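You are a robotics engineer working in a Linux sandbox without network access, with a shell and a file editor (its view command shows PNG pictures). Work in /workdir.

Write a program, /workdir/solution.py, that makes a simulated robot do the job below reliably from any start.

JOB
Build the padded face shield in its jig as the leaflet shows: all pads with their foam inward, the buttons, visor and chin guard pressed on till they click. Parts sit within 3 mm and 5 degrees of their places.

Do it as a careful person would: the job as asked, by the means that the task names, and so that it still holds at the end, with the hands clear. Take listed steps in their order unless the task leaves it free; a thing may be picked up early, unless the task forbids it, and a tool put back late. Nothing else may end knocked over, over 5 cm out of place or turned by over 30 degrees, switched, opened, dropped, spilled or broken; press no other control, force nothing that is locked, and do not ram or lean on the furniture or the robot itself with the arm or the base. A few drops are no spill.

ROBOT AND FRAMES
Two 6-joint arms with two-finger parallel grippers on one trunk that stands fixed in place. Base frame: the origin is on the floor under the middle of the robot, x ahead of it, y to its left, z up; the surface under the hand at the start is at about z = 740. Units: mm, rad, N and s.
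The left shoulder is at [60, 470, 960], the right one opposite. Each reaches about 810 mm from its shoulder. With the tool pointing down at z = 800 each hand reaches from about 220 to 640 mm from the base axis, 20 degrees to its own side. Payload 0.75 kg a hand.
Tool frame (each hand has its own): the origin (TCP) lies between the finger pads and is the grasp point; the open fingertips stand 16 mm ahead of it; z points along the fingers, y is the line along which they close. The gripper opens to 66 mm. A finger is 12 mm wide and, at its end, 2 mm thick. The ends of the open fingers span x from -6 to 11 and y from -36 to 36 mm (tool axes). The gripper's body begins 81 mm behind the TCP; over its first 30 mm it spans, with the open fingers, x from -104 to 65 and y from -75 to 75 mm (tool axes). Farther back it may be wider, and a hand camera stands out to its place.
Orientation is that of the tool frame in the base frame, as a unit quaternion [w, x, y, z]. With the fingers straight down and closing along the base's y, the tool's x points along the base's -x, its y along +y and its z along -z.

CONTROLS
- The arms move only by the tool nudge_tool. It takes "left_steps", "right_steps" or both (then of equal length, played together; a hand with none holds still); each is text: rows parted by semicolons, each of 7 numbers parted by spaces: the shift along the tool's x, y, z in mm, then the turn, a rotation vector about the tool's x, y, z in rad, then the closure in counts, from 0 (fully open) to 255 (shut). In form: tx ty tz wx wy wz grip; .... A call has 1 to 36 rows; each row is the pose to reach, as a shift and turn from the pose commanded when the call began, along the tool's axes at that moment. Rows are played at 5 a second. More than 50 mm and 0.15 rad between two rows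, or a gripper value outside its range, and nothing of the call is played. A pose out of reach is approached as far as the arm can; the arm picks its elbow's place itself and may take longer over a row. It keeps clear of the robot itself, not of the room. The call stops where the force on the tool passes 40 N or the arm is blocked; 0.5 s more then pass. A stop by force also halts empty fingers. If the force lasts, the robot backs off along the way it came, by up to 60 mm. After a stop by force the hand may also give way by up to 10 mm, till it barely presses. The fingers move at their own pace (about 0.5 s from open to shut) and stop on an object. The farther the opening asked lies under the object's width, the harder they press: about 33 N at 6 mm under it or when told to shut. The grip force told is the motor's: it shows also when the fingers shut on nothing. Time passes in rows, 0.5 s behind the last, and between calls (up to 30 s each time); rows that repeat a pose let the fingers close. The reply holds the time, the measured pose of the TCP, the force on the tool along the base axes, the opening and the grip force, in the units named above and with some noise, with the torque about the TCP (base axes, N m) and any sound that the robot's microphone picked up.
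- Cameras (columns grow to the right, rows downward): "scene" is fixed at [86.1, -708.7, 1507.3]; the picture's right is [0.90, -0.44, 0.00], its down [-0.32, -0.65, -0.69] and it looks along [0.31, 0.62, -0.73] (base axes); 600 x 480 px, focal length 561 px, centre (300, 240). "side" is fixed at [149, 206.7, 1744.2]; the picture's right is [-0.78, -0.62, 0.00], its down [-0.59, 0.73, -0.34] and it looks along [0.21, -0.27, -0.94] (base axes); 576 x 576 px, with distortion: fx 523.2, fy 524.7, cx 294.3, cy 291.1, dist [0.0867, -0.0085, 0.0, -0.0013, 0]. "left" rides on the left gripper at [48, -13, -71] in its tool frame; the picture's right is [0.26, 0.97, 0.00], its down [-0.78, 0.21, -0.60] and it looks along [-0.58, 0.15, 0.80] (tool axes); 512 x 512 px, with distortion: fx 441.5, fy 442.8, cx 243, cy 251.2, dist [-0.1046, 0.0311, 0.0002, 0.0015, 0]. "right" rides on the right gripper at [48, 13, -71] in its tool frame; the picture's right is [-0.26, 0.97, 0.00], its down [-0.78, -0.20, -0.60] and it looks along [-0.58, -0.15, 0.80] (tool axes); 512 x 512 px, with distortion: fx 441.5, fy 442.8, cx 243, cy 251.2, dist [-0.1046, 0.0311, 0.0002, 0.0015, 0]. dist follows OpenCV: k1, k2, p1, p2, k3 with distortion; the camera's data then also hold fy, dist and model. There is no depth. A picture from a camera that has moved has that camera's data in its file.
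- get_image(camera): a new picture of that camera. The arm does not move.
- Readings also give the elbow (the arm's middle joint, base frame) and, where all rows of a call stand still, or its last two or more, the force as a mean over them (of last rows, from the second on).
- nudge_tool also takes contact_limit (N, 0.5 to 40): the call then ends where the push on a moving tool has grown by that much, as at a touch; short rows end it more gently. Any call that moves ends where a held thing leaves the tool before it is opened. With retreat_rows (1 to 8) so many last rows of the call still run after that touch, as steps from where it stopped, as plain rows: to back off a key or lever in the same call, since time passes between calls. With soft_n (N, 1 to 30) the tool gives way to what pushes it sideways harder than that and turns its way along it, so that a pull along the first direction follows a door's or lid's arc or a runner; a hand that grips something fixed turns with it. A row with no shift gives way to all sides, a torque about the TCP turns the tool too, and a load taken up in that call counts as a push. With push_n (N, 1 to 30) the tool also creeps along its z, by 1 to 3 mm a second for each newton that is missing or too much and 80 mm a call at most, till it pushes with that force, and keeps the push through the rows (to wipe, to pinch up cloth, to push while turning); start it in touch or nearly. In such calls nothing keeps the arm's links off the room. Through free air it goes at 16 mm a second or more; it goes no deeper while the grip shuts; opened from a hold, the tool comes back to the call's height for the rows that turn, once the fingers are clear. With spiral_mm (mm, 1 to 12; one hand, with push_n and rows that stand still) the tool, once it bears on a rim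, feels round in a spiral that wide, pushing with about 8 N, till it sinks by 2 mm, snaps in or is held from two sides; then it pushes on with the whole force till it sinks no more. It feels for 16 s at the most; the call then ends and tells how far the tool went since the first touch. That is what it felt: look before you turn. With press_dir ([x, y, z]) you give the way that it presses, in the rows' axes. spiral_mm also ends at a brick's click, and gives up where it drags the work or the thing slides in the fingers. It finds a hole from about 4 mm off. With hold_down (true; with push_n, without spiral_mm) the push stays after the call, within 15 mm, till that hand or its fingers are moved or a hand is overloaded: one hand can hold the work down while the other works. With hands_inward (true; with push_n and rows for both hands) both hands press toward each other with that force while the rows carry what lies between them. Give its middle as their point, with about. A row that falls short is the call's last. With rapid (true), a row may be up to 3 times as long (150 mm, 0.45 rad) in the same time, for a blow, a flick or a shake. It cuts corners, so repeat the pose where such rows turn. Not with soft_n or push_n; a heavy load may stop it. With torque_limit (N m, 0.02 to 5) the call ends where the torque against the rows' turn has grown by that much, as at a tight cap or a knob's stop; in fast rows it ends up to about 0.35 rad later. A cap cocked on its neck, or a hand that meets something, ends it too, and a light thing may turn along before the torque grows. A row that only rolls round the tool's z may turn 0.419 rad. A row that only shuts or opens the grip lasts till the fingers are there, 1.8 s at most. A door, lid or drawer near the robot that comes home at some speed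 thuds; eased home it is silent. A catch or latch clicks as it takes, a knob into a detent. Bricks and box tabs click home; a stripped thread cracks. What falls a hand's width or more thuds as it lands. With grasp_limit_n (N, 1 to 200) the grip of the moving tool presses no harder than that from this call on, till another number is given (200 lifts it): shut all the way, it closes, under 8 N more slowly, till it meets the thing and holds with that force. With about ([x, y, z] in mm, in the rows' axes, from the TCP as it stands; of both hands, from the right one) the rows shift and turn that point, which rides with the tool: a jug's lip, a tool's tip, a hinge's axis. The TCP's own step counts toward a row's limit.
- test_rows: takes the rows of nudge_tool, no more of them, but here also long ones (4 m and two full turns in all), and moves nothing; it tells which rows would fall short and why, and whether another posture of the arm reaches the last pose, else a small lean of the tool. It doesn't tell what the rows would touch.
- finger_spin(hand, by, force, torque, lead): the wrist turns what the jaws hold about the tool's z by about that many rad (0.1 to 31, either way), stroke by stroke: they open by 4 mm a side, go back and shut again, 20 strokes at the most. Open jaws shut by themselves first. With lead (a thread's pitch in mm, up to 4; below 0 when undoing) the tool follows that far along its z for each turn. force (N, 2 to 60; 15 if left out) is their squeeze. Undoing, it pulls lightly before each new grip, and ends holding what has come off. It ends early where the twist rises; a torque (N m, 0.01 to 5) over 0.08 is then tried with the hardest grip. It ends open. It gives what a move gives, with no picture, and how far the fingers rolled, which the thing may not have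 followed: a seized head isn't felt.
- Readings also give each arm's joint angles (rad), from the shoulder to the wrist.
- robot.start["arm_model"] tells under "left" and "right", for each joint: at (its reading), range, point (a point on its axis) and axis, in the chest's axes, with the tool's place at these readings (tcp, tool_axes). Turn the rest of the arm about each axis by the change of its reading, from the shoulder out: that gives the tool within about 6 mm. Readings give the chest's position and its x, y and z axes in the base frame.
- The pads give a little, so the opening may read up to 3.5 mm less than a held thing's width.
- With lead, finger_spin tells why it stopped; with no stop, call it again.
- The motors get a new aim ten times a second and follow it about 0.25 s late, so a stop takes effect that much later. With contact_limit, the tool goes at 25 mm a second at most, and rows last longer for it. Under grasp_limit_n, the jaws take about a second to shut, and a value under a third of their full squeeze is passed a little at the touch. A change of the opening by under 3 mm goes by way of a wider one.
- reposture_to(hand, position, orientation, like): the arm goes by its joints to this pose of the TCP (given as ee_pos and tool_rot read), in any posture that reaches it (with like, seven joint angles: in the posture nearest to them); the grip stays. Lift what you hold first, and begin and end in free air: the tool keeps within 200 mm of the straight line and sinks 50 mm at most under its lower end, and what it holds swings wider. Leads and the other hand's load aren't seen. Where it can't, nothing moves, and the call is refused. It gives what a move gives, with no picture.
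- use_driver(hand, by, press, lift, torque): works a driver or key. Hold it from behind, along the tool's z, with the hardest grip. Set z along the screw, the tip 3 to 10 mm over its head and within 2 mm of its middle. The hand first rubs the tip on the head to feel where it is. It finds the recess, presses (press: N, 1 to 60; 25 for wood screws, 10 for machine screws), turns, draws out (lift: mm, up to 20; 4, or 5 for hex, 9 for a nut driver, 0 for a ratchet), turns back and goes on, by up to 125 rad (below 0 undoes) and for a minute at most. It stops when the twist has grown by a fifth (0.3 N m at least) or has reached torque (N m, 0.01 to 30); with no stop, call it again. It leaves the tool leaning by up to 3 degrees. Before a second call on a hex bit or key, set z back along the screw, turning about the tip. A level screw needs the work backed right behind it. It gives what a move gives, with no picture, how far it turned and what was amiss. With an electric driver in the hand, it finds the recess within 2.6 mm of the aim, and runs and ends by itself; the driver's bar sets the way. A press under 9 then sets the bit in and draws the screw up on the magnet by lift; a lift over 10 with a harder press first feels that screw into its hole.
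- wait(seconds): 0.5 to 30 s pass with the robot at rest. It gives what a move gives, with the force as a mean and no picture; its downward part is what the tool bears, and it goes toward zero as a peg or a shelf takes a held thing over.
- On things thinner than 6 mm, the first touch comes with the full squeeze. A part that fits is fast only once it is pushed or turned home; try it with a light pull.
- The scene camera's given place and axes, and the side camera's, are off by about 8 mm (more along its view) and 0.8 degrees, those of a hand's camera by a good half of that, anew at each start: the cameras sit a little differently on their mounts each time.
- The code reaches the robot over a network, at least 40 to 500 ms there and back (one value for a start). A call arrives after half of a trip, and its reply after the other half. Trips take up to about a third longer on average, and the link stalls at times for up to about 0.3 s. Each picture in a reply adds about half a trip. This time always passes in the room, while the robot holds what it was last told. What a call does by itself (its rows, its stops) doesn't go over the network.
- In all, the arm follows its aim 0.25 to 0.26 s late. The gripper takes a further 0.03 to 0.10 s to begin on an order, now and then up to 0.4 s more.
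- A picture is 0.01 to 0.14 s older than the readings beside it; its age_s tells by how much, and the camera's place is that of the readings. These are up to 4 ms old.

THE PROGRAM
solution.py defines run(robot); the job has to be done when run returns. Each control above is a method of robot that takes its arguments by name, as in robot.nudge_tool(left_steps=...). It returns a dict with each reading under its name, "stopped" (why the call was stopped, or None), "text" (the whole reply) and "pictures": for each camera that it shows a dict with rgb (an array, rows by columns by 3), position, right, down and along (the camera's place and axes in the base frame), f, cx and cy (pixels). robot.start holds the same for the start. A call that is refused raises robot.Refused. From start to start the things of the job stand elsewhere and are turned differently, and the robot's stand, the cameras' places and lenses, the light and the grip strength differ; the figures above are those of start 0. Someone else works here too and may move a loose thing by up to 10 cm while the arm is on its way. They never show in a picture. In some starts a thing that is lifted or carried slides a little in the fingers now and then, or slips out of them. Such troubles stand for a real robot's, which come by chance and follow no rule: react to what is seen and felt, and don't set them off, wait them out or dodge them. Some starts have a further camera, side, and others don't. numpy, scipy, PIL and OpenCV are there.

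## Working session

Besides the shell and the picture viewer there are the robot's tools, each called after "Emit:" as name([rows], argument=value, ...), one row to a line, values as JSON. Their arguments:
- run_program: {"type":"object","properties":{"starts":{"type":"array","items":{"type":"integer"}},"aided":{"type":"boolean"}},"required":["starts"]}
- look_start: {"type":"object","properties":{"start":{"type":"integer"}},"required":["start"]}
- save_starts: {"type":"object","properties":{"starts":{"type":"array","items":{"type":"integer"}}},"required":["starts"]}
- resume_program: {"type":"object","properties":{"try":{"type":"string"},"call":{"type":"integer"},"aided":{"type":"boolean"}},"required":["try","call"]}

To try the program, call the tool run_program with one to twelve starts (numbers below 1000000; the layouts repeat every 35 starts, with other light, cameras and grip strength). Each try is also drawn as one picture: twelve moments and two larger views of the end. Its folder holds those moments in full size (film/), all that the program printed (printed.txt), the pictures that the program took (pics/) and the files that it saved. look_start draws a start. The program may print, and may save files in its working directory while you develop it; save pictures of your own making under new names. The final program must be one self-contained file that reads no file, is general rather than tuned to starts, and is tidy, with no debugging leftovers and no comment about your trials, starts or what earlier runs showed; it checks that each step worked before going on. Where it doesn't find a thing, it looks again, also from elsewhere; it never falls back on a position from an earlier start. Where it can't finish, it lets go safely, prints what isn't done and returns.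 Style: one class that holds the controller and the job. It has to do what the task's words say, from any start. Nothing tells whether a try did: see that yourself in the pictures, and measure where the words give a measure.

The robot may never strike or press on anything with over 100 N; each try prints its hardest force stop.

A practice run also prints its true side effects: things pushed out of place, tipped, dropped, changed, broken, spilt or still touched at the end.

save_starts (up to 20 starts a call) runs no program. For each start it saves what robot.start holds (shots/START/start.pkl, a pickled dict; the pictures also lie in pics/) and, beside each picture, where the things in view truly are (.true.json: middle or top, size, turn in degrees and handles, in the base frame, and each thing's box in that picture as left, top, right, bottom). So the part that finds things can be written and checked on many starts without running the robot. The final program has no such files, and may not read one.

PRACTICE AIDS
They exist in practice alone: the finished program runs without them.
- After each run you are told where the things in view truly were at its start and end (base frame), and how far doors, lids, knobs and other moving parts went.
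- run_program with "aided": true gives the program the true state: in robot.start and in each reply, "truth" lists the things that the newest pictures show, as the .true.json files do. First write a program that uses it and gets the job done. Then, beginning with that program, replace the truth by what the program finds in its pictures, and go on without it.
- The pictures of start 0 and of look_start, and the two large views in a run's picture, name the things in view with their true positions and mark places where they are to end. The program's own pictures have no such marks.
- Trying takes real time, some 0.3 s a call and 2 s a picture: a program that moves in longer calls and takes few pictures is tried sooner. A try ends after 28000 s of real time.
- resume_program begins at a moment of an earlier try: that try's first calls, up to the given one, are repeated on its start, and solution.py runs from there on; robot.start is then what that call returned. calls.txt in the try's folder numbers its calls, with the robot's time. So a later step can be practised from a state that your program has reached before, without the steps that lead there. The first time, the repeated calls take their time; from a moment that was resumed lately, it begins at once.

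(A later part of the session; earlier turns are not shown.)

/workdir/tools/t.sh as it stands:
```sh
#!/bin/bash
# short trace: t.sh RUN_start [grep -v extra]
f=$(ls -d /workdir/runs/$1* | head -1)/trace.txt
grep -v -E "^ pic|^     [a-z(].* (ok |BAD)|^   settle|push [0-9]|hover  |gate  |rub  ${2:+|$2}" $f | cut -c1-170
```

```bash
cd /workdir; sed -n 1,520p solution.py
```

```text
"""Builds the padded face shield in its jig with two arms and their hand cameras.

The arms are soft and their readings are off, so everything is measured in pictures: models of the
parts are fitted to the edges that the hand cameras see, and one Kalman filter holds the errors of
the arms and cameras together with the poses of the parts.  Lengths are in mm, angles in rad.
"""

import contextlib
import functools
import itertools
from types import SimpleNamespace as Record

import cv2
import numpy as np
from scipy import ndimage
from scipy.spatial import ConvexHull, cKDTree
from scipy.spatial.transform import Rotation

TABLE = 740.0


# ---------------------------------------------------------------- poses (4 x 4, single or stacked)

def pose(position=(0, 0, 0), axes=np.eye(3)):
    stack = np.broadcast_shapes(np.shape(position)[:-1], np.shape(axes)[:-2])
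    matrix = np.zeros(stack + (4, 4))
    matrix[..., :3, :3], matrix[..., :3, 3], matrix[..., 3, 3] = axes, position, 1
    return matrix


def shift(x, y, z):
    return pose(np.stack(np.broadcast_arrays(x, y, z), -1))


def turn(axis, angle):
    """A pure turn about axis 0, 1 or 2."""
    i, j = (axis + 1) % 3, (axis + 2) % 3
    matrix = np.tile(np.eye(4), np.shape(angle) + (1, 1))
    matrix[..., i, i] = matrix[..., j, j] = np.cos(angle)
    matrix[..., j, i], matrix[..., i, j] = np.sin(angle), -np.sin(angle)
    return matrix


def flat(x, y, z=0.0, yaw=0.0):
    return shift(x, y, z) @ turn(2, yaw)


def inverse(matrix):
    axes = np.swapaxes(matrix[..., :3, :3], -1, -2)
    return pose(-(axes @ matrix[..., :3, 3:])[..., 0], axes)


def twist(vector):
    """The pose given by a shift and a rotation vector."""
    vector = np.array(vector, float)
    axes = Rotation.from_rotvec(vector[..., 3:].reshape(-1, 3)).as_matrix()
    return pose(vector[..., :3], axes.reshape(vector.shape[:-1] + (3, 3)))


def untwist(matrix):
    turns = Rotation.from_matrix(matrix[..., :3, :3].reshape(-1, 3, 3)).as_rotvec()
    return np.concatenate([matrix[..., :3, 3], turns.reshape(matrix.shape[:-2] + (3,))], -1)


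def adjoint(matrix):
    """Takes a small twist about this pose to the frame that the pose is given in."""
    axes = matrix[:3, :3]
    return np.block([[axes, np.cross(matrix[:3, 3], axes.T).T], [np.zeros((3, 3)), axes]])


def carry(matrix, points):
    """Rows of points, moved by a pose."""
    axes = np.swapaxes(matrix[..., :3, :3], -1, -2)
    return np.asarray(points, float) @ axes + matrix[..., None, :3, 3]


def heading(matrix):
    return np.arctan2(matrix[..., 1, 0], matrix[..., 0, 0])


def tilt(matrix):
    return np.arccos(np.clip(matrix[..., 2, 2], -1, 1))


def norm(vector):
    return np.linalg.norm(vector, axis=-1)


def unit(vector):
    return vector / (norm(vector)[..., None] + 1e-12)


def dot(a, b):
    return np.einsum("...i,...i", a, b)


def grid(*axes):
    return np.stack(np.meshgrid(*axes, indexing="ij"), -1)


# ---------------------------------------------------------------- solids made of convex pieces

COLOURS = {"wood": (190, 150, 95), "board": (205, 203, 185), "blue": (25, 50, 105),
           "green": (25, 105, 35), "red": (140, 22, 18), "yellow": (170, 140, 15),
           "orange": (190, 85, 20), "black": (26, 22, 14), "white": (190, 182, 165),
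           "finger": (22, 17, 8), "glass": (135, 125, 100)}
PAINTS = list(COLOURS)
WOOD, BOARD, BLACK, WHITE, FINGER, GLASS = map(
    PAINTS.index, ("wood", "board", "black", "white", "finger", "glass"))


def block(low, high, bevel=0.0):
    """Corner points of a box with bevelled edges."""
    middle, half = np.add(low, high) / 2, np.subtract(high, low) / 2
    signs = np.array(list(itertools.product((-1, 1), repeat=3)))
    insets = bevel * (1 - np.eye(3)) if bevel else np.zeros((1, 3))
    return np.vstack([middle + signs * (half - inset) for inset in insets])


def bar(start, end, width, bottom, top, bevel=0.55):
    """A box that stands on the line between two points of the plane."""
    along = np.subtract(end, start)
    place = flat(*start, 0, np.arctan2(along[1], along[0]))
    return carry(place, block((0, -width / 2, bottom), (norm(along), width / 2, top), bevel))


def lathe(middle, profile, sides=20):
    """A round piece from (radius, height) pairs."""
    angles = np.arange(sides) * 2 * np.pi / sides
    return np.array([(middle[0] + r * np.cos(a), middle[1] + r * np.sin(a), z)
                     for r, z in profile for a in angles])


def arc(radii, heights, half_angle, count, centre=0.0):
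    """A wall of straight pieces along an arc that bulges toward +x."""
    angles = np.linspace(-half_angle, half_angle, count + 1)
    return [np.array([(centre + r * np.cos(a), r * np.sin(a), z)
                      for r, z, a in itertools.product(radii, heights, ends)])
            for ends in zip(angles, angles[1:])]


def mirrored(pieces):
    return list(pieces) + [piece * (1, -1, 1) for piece in pieces]


def thinned(points, spacing):
    return points[np.unique(np.round(points / spacing), axis=0, return_index=True)[1]]


def convex(points):
    """Corners and planes of the points' hull, the plane of the largest face first."""
    hull = ConvexHull(points)
    a, b, c = points[hull.simplices.T]
    planes, face = np.unique(hull.equations.round(5), axis=0, return_inverse=True)
    areas = np.bincount(face.ravel(), norm(np.cross(b - a, c - a)))
    return Record(corners=points[hull.vertices], planes=planes[np.argsort(-areas)])


def hull_edges(points, spacing):
    """Rows of: a point on an edge of the hull, the edge's way, the normals of its two faces."""
    hull, rows = ConvexHull(points), []
    normals = hull.equations[:, :3]
    for i, k in itertools.product(range(len(normals)), range(3)):
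        j = hull.neighbors[i, k]
        if j > i and normals[i] @ normals[j] < 0.9999:
            a, b = points[np.delete(hull.simplices[i], k)]
            count, way = max(1, round(norm(b - a) / spacing)), unit(b - a)
            rows += [(a + (b - a) * (n + 0.5) / count, way, normals[i], normals[j])
                     for n in range(count)]
    return np.array(rows)


def solid(spacing, lowest_edge=-np.inf, **painted):
    """A model from lists of convex pieces, each under the name of its paint."""
    pieces = [piece for group in painted.values() for piece in group]
    paints = np.array([PAINTS.index(paint) for paint, group in painted.items() for _ in group])
    planes = [convex(piece).planes for piece in pieces]
    middles = np.array([(piece.min(0) + piece.max(0)) / 2 for piece in pieces])
    edges = [hull_edges(piece, spacing) for piece in pieces]
    edge_paints, edges = np.repeat(paints, [len(rows) for rows in edges]), np.vstack(edges)
    used = edges[:, 0, 2] > lowest_edge
    return Record(paints=paints, middles=middles, hull=convex(np.vstack(pieces)),
                  radii=np.array([norm(p - middle).max() for p, middle in zip(pieces, middles)]),
                  planes=np.array([np.resize(p, (max(map(len, planes)), 4)) for p in planes], "f4"),
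                  points=edges[used, 0], ways=edges[used, 1], faces=edges[used, 2:],
                  edge_paints=edge_paints[used], cloud=thinned(edges[:, 0], 1.3 * spacing))


def cast(bodies, rays):
    """Depth, paint and index of the first body on each ray; bodies: (solid, pose in the camera)."""
    depth, ways = np.full(len(rays), np.inf), unit(rays)
    paint, owner = np.zeros(len(rays), int), np.full(len(rays), -1)
    for index, (body, place) in enumerate(bodies):
        middles = carry(place, body.middles)
        ray, piece = np.nonzero(ways @ middles.T > np.sqrt(np.maximum(
            dot(middles, middles) - body.radii ** 2, 0)) - 1e3 * (norm(middles) < body.radii))
        planes = (body.planes @ inverse(place)).astype("f4").T
        for some in (planes[:, :6], planes) if len(ray) else ():
            (x, y, z, outside), (u, v, w) = some.take(piece, 2), rays.T.astype("f4").take(ray, 1)
            slope = x * u + y * v + z * w
            crossing = -outside / np.where(slope == 0, 1e-9, slope)
            enter = np.where(slope < 0, crossing, 0).max(0)
            hits = enter < np.minimum(np.where(slope < 0, np.inf, crossing).min(0), depth[ray])
            hits = np.flatnonzero(hits)[np.argsort(-enter[hits])]
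            ray, piece, enter = ray[hits], piece[hits], enter[hits]
        if len(ray):
            depth[ray], paint[ray], owner[ray] = enter, body.paints[piece], index
    return depth, paint, owner


def distance_to(shape, places, cloud, cap=30.0):
    """How near the cloud of points comes to a convex shape, at each of its places."""
    corners = carry(places, shape.corners)
    low, high = corners.min(1) - cap, corners.max(1) + cap
    cloud = cloud[((cloud > low.min(0)) & (cloud < high.max(0))).all(1)]
    i, j = np.nonzero(((cloud > low[:, None]) & (cloud < high[:, None])).all(2))
    local = np.einsum("nk,nkj->nj", cloud[j] - places[i, :3, 3], places[i, :3, :3])
    least = np.full(len(places), cap)
    np.minimum.at(least, i, (local @ shape.planes[:, :3].T + shape.planes[:, 3]).max(1))
    return least


# ---------------------------------------------------------------- the jig and the parts

PLATE = 8.0                       # thickness of the jig's plate
RADIUS = 96.4                     # of the frame's channel and the chin guard
PIN, BEND, BROW = np.array([(-68.0, 72.0), (33.9, 72.0), (76.0, 30.0)])
DIAGONAL = (BEND + BROW) / 2
STRAP_BACK = -37.9
CLIP_ROOF = 13.9                  # the height in a pad at which it rests on the band
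END_FOR_END = shift(0, 0, 160) @ turn(0, np.pi)     # turns the visor on its head


def jig_solid():
    def guide(x, y, yaw):
        profile = ((0, 0), (0, 3.2), (2.8, 7.4), (8.7, 7.4), (8.7, 0))
        points = [(a, b, z) for a, z in profile for b in (-6.9, 6.9)]
        return carry(flat(x, y, PLATE, yaw), points)

    support = block((-115.4, 21.15, PLATE), (-99.7, 28.85, PLATE + 7.8), 1.3)
    return solid(2.0, lowest_edge=3.0, board=[block((-122.5, -110, 0), (122.5, 110, PLATE), 1.5)],
                 red=[guide(103.7, 0, 0)]
                 + mirrored([guide(-37.5, 74.5, np.pi / 2), guide(-77.9, 72, np.pi), support]))


def nubs(middle, way, top):
    """The two stops on a band between which a pad sits."""
    return [bar(middle + side * 7.9 * unit(way), middle + side * 11.8 * unit(way), 3.3, top - 1,
                top + 2.8) for side in (-1, 1)]


def frame_solid():
    def strut(start, angle):
        return bar(start, (4 + 94.4 * np.cos(angle), 94.4 * np.sin(angle)), 3.6, 0, 8.1)

    half = [bar((-54.4, 72), BEND, 3.3, 0, 16), bar(PIN, (-52.4, 72), 3.3, 0, 7.8),
            bar(BEND, BROW, 3.3, 0, 16), *nubs(DIAGONAL, BROW - BEND, 16),
            *nubs(np.array([4.0, 72.0]), BEND - PIN, 16), strut(BEND, 1.177), strut(BROW, 0.394),
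            lathe(PIN, ((6.5, 0), (7.3, 0.8), (7.3, 7), (6.5, 7.8))),
            lathe(PIN, ((2.8, 3), (2.8, 25.6), (1.6, 26.8)), 12),
            carry(flat(4, 0, 0, 1.221), block((RADIUS - 3.6, 1.35, 0), (RADIUS + 3.7, 4.2, 11.2)))]
    channel = [piece for radii, top in (((-3.6, -2.6), 17.3), ((2.4, 3.5), 13.4), ((-3, 3), 3))
               for piece in arc(np.add(radii, RADIUS), (0, top), 1.221, 10, 4)]
    brow = [bar(BROW * (1, -1), BROW, 3.3, 0, 16), *nubs(BROW * (1, 0), BROW * (0, 1), 16)]
    return solid(2.0, blue=mirrored(half) + brow + channel)


def strap_solid():
    ring, bend = np.array([0.0, 72.0]), np.array([STRAP_BACK, 33.0])
    half = [bar(ring + 5 * unit(bend - ring), bend, 3.2, 0, 11.8), lathe(ring, ((7.3, 0), (7.3, 12)))]
    back = [bar(bend * (1, -1), bend, 3.2, 0, 11.8), *nubs(bend * (1, 0), ring, 11.8)]
    return solid(1.5, green=mirrored(half) + back)


def pad_solid(half_length, paint):
    """The clip's middle is the origin; the foam is on the +y side."""
    clip = [block((-6.8, -3.9, CLIP_ROOF), (6.8, 3.9, 17.6), 0.45),
            block((-6.8, 1.9, 0), (6.8, 3.9, 16)), block((-6.8, -3.9, 4), (6.8, -1.9, 16))]
    foam = [block((-half_length, 3.9, 0), (half_length, 14, 17), 2.05)]
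    return solid(1.0, white=clip, **{paint: foam})


def button_solid():
    return solid(1.0, red=[lathe((0, 0), ((8.5, 0), (8.5, 12), (7.7, 12.8)), 40)])


def visor_solid():
    return solid(3.0, glass=arc((95.4, 96.6), (-0.3, 160.3), 1.222, 30, -RADIUS))


def guard_solid():
    return solid(1.5, orange=arc((RADIUS - 3.86, RADIUS + 3.86), (0, 14.9), 0.733, 6, -RADIUS))


def grips(spots, height, lowest, spins=(0,), skews=(), tipped=()):
    """Ways to hold a part. Spots: x, y, the yaw of the fingers' plane, the width, the opening, a cost.

    The fingers lean about their closing line, pass through the spot at this height and end just
    above the lowest level. A round part may be held at any of the spins about its axis. A light
    part may be taken askew with the first spot's opening: the fingers turn it square as they close.
    Tipped: spots at which it is taken when it lies on its +y side.
    """
    rows = np.array([(*spot, roll, flip, lean) for roll, group in ((0, spots), (np.pi / 2, tipped))
                     for spot in group for flip in (0, np.pi)
                     for lean in np.radians(np.arange(-49, 50, 7))])
    x, y, yaw, width, opening, cost, roll, flip, lean = rows.T
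    beyond = (height - lowest - 5 * np.abs(np.sin(lean))) / np.cos(lean)
    tools = (shift(x, y, height) @ turn(0, roll) @ turn(2, yaw + flip + np.c_[[*spins, *skews]])
             @ turn(1, np.pi + lean) @ shift(-3, 0, beyond - 16))
    return Record(tools=tools, square=len(spins), width=width, opening=opening,
                  cost=cost + (lean / 0.6) ** 2, skew_cost=np.where(opening == opening[0], 5, np.inf))


def band_grips(spots, height, lowest):
    """A light band is taken askew, with wide open fingers, where it is out of reach otherwise."""
    wide = [(*spot, opening + 16, cost + 20) for *spot, opening, cost in spots]
    return grips(wide + spots, height, lowest, skews=(-0.7, -0.35, 0.35, 0.7))


def on_arc(angles, radius, width, opening, cost=0):
    return [(radius * np.cos(a) - RADIUS, radius * np.sin(a), a + np.pi / 2, width, opening,
             cost + 3 * a * a) for a in angles]


def both_sides(spots):
    return spots + [(x, -y, -yaw, *rest) for x, y, yaw, *rest in spots]


def kind(body, paint, area, count=1, landmark=False, arched=False, in_view=0.8, tipped=(), **handling):
    """Area: about how much of its paint shows from above. Landmarks are tracked in every picture.

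    Tipped: how else than upright it may come to rest when it falls.
    """
    return Record(solid=body, paint=paint, area=area, count=count, landmark=landmark, arched=arched,
                  in_view=in_view, rests=[np.eye(4), *tipped], **handling)


def pad_kind(half_length, paint, count):
    """It is held across its clip or by the ends of its foam. If it falls, it may lie on the foam."""
    ends = (np.pi / 2, 2 * half_length, 2 * half_length + 12)
    return kind(pad_solid(half_length, paint), paint, 28 * half_length, count,
                tipped=[shift(0, -9, 14) @ turn(0, -np.pi / 2)], keys=[(-7, 0, 3), (7, 0, 3)],
                grips=grips([(0, 5, 0, 18, 30, 0), (0, 11.5, *ends, 2)], 11, 4, skews=(-0.3, 0.3),
                            tipped=[(0, 5.5, *ends, 20), (0, -4.3, np.pi / 2, 13.6, 24, 36)]))


def visor_kind():
    """It is held by its top. If it falls, it may lie on its back, and is then taken by any corner."""
    top = grips(on_arc(np.linspace(-0.9, 0.9, 7), 96, 1.5, 22) + on_arc((-1.1, 1.1), 96, 1.5, 22, 20),
                150, 141)
    both = Record(tools=np.hstack([top.tools, END_FOR_END @ top.tools]), square=1, skew_cost=np.inf,
                  width=np.tile(top.width, 2), opening=np.tile(top.opening, 2),
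                  cost=np.tile(top.cost, 2))
    return kind(visor_solid(), "glass", 11000, arched=True, grips=both,
                tipped=[shift(-80, 0, 0) @ turn(1, np.pi / 2)],
                keys=[(0, 0, 0), (-63, 90, 0), (-63, -90, 0)])


def part_kinds():
    """For each kind: its model, how it may be held, and the points that have to meet their places."""
    frame_spots = both_sides([(x, 72, 0, 3.3, 18, 1) for x in (-16, 4, 20)]
                             + [(*DIAGONAL, -np.pi / 4, 3.3, 14, 0)]) + [(76, 0, np.pi / 2, 3.3, 14, 0)]
    strap_spots = both_sides([(-20, 51.4, 0.8, 3.2, 18, 1), (STRAP_BACK, 0, np.pi / 2, 3.2, 18, 0)])[:3]
    return {
        "jig": kind(jig_solid(), "board", 45000, landmark=True, in_view=0.6),
        "frame": kind(frame_solid(), "blue", 4000, landmark=True, grips=grips(frame_spots, 10, 3),
                      keys=[(104, 0, 0), (-68, 72, 0), (-68, -72, 0)]),
        "strap": kind(strap_solid(), "green", 1400, landmark=True, in_view=0.9,
                      grips=band_grips(strap_spots, 8, 2),
                      keys=[(0, 72, 0), (0, -72, 0), (STRAP_BACK, 0, 0)]),
        "button": kind(button_solid(), "red", 330, 2, keys=[(0, 0, 0)],
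                       grips=grips([(0, 0, 0, 17, 30, 0)], 8, 2.5, np.arange(6) * np.pi / 6)),
        "wide pad": pad_kind(18, "black", 4),
        "temple pad": pad_kind(12, "yellow", 2),
        "visor": visor_kind(),
        "chin guard": kind(guard_solid(), "orange", 1900, arched=True, in_view=0.9,
                           grips=band_grips(on_arc(np.linspace(-0.61, 0.61, 6), 95.7, 7.7, 22), 9, 2.5),
                           keys=[(0, 0, 0), (-25, 64, 0), (-25, -64, 0)])}


def leaflet_steps():
    """Each part with what it sits on, and its pose there.

    Gate: the height above that pose at which it has to be in line to go on.
    Inside: the height below which it cannot be resting on anything but its seat any more.
    Entry: where, from that pose, it has most room on its way down.
    Snap: the most force that a part which snaps on may be given.
    Rubs: how far it is pushed to and fro to find its place between two stops.
    Cants: poses from which it falls into place when it is let go; they lengthen the arm's reach.
    """
    def seat(name, base, place, gate, inside=None, entry=(0, 0, 0), snap=0, rubs=(), cants=(),
             doubt=0.6, hover=18, play=2.2):
        return Record(name=name, base=base, place=place, gate=gate, inside=inside or gate - 3,
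                      entry=shift(*entry), snap=snap, rubs=rubs, cants=[np.eye(4), *cants],
                      doubt=doubt, hover=hover, play=play, part=None)

    def pad(name, base, band, middle, yaw):
        corners = {end: shift(6.8 * end, 0, CLIP_ROOF) for end in (-1, 1)}
        cants = [corner @ turn(1, end * angle) @ inverse(corner)
                 for end, corner in corners.items() for angle in (0.09, 0.18, 0.27)]
        return seat(name, base, flat(*middle, band - CLIP_ROOF, yaw), 9.9,
                    rubs=(2.5, -2.5, 4.5, -4.5, 6.5, -6.5, 0), cants=cants)

    return [seat("frame", "jig", shift(-1.5, 0, PLATE), 7.4, doubt=1.3),
            seat("strap", "frame", shift(PIN[0], 0, 7.8), 19, inside=11.3, play=5),
            *[seat("button", "frame", shift(PIN[0], side * PIN[1], 19.8), 7, snap=13)
              for side in (1, -1)],
            pad("wide pad", "frame", 16, (BROW[0], 0), np.pi / 2),
            pad("wide pad", "frame", 16, DIAGONAL, 3 * np.pi / 4),
            pad("wide pad", "frame", 16, DIAGONAL * (1, -1), np.pi / 4),
            pad("wide pad", "strap", 11.8, (STRAP_BACK, 0), -np.pi / 2),
            pad("temple pad", "frame", 16, (4, 72), np.pi),
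            pad("temple pad", "frame", 16, (4, -72), 0),
            seat("visor", "frame", shift(4 + RADIUS, 0, 3), 14.3, inside=5, entry=(0.6, 0, 0),
                 snap=16, hover=43),
            seat("chin guard", "visor", shift(0, 0, 152), 8, snap=16)]


# ---------------------------------------------------------------- the arms

UPPER_ARM, FOREARM, HAND = np.array([60.0, 0.0, 300.0]), 300.0, 200.0
FULL_REACH = 601.0                # of the wrist from the shoulder
FINGERTIPS = shift(3, 0, 13)      # where the fingers bear on a part, in the tool frame
FINGER_END = np.array([(-1.85, 0, 16), (8.15, 0, 16)])
CLOSURES = ((0, 10, 19, 35, 50, 66), (255, 220, 180, 120, 60, 0))   # opening against counts
OPEN, SHUT = 66.0, 0.0
SHELF = (183.0, 833.0)            # x and z of the front edge of the robot's body
PEDESTAL = (1155.0, 0.42)         # height of the tip, and slope, of a cone round an arm's foot
JOINT_LIMITS = np.array([3.05, 1.22, 2.9, 3.05, 2.19, 3.05])
STIFFNESS = np.array([200, 330, 300, 30, 45, 15]) * 1000.0          # N mm per rad

# What the filter holds for an arm, and how far each entry may be off.
OFFSETS, SAG, BASE, FLANGE, DRIFT, MOUNT = (slice(a, b) for a, b in itertools.pairwise(
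    (0, 6, 9, 15, 21, 27, 33)))
DRIFT_SPREAD = np.repeat((0.7, 0.004), 3)
ARM_SPREAD = np.r_[[0.04] * 6, [0.012] * 3, np.repeat((3, 0.006, 1.5, 0.01), 3), DRIFT_SPREAD,
                   3.2, 3.2, 6.5, [0.005] * 3]


def shoulder(side):
    """Side is -1 for the left arm and 1 for the right."""
    return np.array([60.0, -470.0 * side, 960.0])


def forward(side, joints):
    """The poses of the forearm (at the wrist) and of the tool."""
    waist, lift, elbow, roll, pitch, spin = np.moveaxis(joints, -1, 0)
    forearm = (pose(shoulder(side)) @ turn(2, side * waist) @ turn(1, lift) @ pose(UPPER_ARM)
               @ turn(1, elbow) @ shift(0, 0, FOREARM))
    wrist = turn(2, side * roll) @ turn(1, pitch) @ turn(2, side * spin)
    return forearm, forearm @ wrist @ shift(0, 0, HAND)


def wrist_from_shoulder(side, tools):
    return tools[..., :3, 3] - HAND * tools[..., :3, 2] - shoulder(side)


def backward(side, tools):
    """The joints for tool poses; one out of reach is approached as far as it can be."""
    wrist = wrist_from_shoulder(side, tools)
    far, upper = np.clip(norm(wrist), 60, FULL_REACH), norm(UPPER_ARM)
    crook = np.arctan2(UPPER_ARM[0], UPPER_ARM[2])
    waist = np.arctan2(wrist[..., 1], wrist[..., 0])
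    lift = (np.arctan2(norm(wrist[..., :2]), wrist[..., 2]) - crook
            - np.arccos((upper ** 2 + far ** 2 - FOREARM ** 2) / (2 * upper * far)))
    elbow = crook + np.arccos((far ** 2 - upper ** 2 - FOREARM ** 2) / (2 * upper * FOREARM))
    rest = inverse(turn(2, waist) @ turn(1, lift + elbow)) @ tools
    return np.stack([side * waist, lift, elbow, side * np.arctan2(rest[..., 1, 2], rest[..., 0, 2]),
                     tilt(rest), side * np.arctan2(rest[..., 2, 1], -rest[..., 2, 0])], -1)


def levers(joints):
    """How hard the arm's own weight turns each joint."""
    lift, elbow, pitch = joints[..., 1], joints[..., 2], joints[..., 4]
    hand = np.sin(lift + elbow + pitch)
    fore = np.sin(lift + elbow) + 0.4 * hand
    return np.stack([np.sin(lift + 0.2) + 0.7 * fore, fore, hand], -1) @ np.eye(6)[[1, 2, 4]]


def joint_errors(errors, joints):
    """How far the true joints lie from their readings: offsets, and sag under the arm's weight."""
    return errors[..., OFFSETS] + errors[..., SAG] @ np.eye(6)[[1, 2, 4]] * levers(joints)


def droop(joints):
    """How far each joint would rest from its aim if it had no friction."""
    hanging = np.sin(joints[1] + joints[2]) * np.sin(joints[3]) * np.sin(joints[4])
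    return np.array([0, 2 + 14 * levers(joints)[1], 8, -10 * hanging, 0, 0]) / 1000


def stiction(joints):
    """How far short of that friction lets each joint stop."""
    return np.array([2.8, 3.3 + 9.8 * abs(levers(joints)[1]), 7, 2, 3.4, 2]) / 1000


def aim_for(joints, change):
    """The aim that turns the joints by this much, against their friction and the arm's weight."""
    band = stiction(joints + change)
    share = np.interp(abs(change) / band, (0, 0.016, 0.075, 0.2, 0.6, 2), (0, 0.48, 0.68, 0.8, 0.92, 1))
    return joints + change + np.sign(change) * share * band - droop(joints + change)


def give(side, joints, force):
    """How far beyond their places the joints must aim for the fingertips to exert this force."""
    tips = (forward(side, joints + 1e-4 * np.eye(7, 6, -1))[1] @ FINGERTIPS)[:, :3, 3]
    return (tips[1:] - tips[0]) / 1e-4 @ force / STIFFNESS


def strain(side, tools, joints):
    """How awkward each posture is; infinite where the arm should not go."""
    far = norm(wrist_from_shoulder(side, tools))
    waist, lift, elbow, roll, pitch, spin = np.moveaxis(joints, -1, 0)
    allowed = ((far < 598) & (abs(waist) < 1.9) & (lift > -1.5) & (lift < 1.215) & (elbow < 2.7)
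               & (abs(roll) < 1.6) & (pitch > 0.3) & (pitch < 2.1) & (abs(spin) < 2.92))
    cost = ((np.maximum(far - 560, 0) / 32) ** 2 + (np.maximum(0.8 - pitch, 0) / 0.4) ** 2
            + (np.maximum(lift - 1.13, 0) / 0.035) ** 2 + (roll / 1.5) ** 2
            + (np.maximum(abs(spin) - 2.6, 0) / 0.3) ** 2)
    return np.where(allowed, cost, np.inf)
```

```bash
cd /workdir; tools/t.sh 056_start239 | grep -n -B8 -A6 -E "no free way|not home" | cut -c1-170 | head -70
```

```text
49-   #290 frame misfit 0.91 (0.3 0.8 -0.1 | -0.0 0.0 yaw 0.8) 
50-   #297 ===== wide pad left cost 3.1 w 18.0 lean 28 cant 0 skew 0 [281.  21.]
51-   #307 picked [-0.6  0.   0.3] gap 17.2
52-      lineup   #309 (-7.0 263.2 19.8 | 0.2 0.4 yaw -90.7) doubt 0.54 sdz 0.6 F [ 2.2 -2.  -6.6] gap 17.2
53-      pressed  #335 (0.1 -1.3 2.5 | -0.5 -1.1 yaw -0.8) doubt 0.62 sdz 0.7 F [-17.6  12.3   4.3] gap 17.2
54-   #342 refind wide pad left False 
55-   #346 refind wide pad right False 
56-      end5     #346 (-2.5 -0.2 3.6 | 0.6 3.8 yaw -1.4) doubt 0.20 sdz 0.4
57:Setback: the wide pad is not home.
58-   #348 frame misfit 0.83 (0.5 0.6 -0.1 | 0.0 0.2 yaw 0.9) 
59-   #353 ===== wide pad left cost 5.6 w 18.0 lean 28 cant 0 skew -0 [541.  28.]
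60-   #365 picked [-1.   0.  -0.4] gap 17.3
61-      pressed  #375 (-0.6 0.8 3.4 | -0.2 -0.6 yaw 0.3) doubt 1.08 sdz 1.0 F [ 24.6 -17.1  -6.9] gap 17.3
62-   #380 refind wide pad right None 
63-   #383 refind wide pad left False 
64-      end4     #385 (0.2 -1.8 1.0 | -1.2 -0.6 yaw -0.3) doubt 0.27 sdz 0.3
65-   #385 frame misfit 0.42 (0.5 0.2 -0.2 | 0.1 0.1 yaw 0.3) 
66-   #390 ===== wide pad right cost 8.7 w 36.0 lean 42 cant 0 skew -0 [ 393. -370.]
67-   #400 picked [-0.5  0.   0.9] gap 34.8
68-      lineup   #402 (-228.5 404.7 19.5 | -0.1 -0.8 yaw -97.2) doubt 0.99 sdz 0.8 F [ 4.7  4.1 -7. ] gap 34.8
69:Setback: the right arm has no free way.
70-   #420 frame misfit 0.42 (0.5 0.2 -0.2 | 0.1 0.1 yaw 0.3) 
71-   #423 ===== wide pad right cost 6.9 w 36.0 lean 42 cant 0 skew -0 [ 434. -371.]
72-   #432 picked [-0.   0.   0.4] gap 34.8
73-      lineup   #434 (-255.2 379.0 21.3 | 0.4 0.8 yaw 73.6) doubt 0.88 sdz 0.7 F [10.9  0.5 -8.7] gap 34.8
74-      pressed  #460 (0.3 1.4 0.1 | 0.4 0.2 yaw -0.2) doubt 0.61 sdz 0.6 F [3.1 3.3 0.8] gap 34.8
75-      end2     #465 (0.7 -0.1 0.2 | -4.1 -0.3 yaw 0.3) doubt 0.21 sdz 0.2
```

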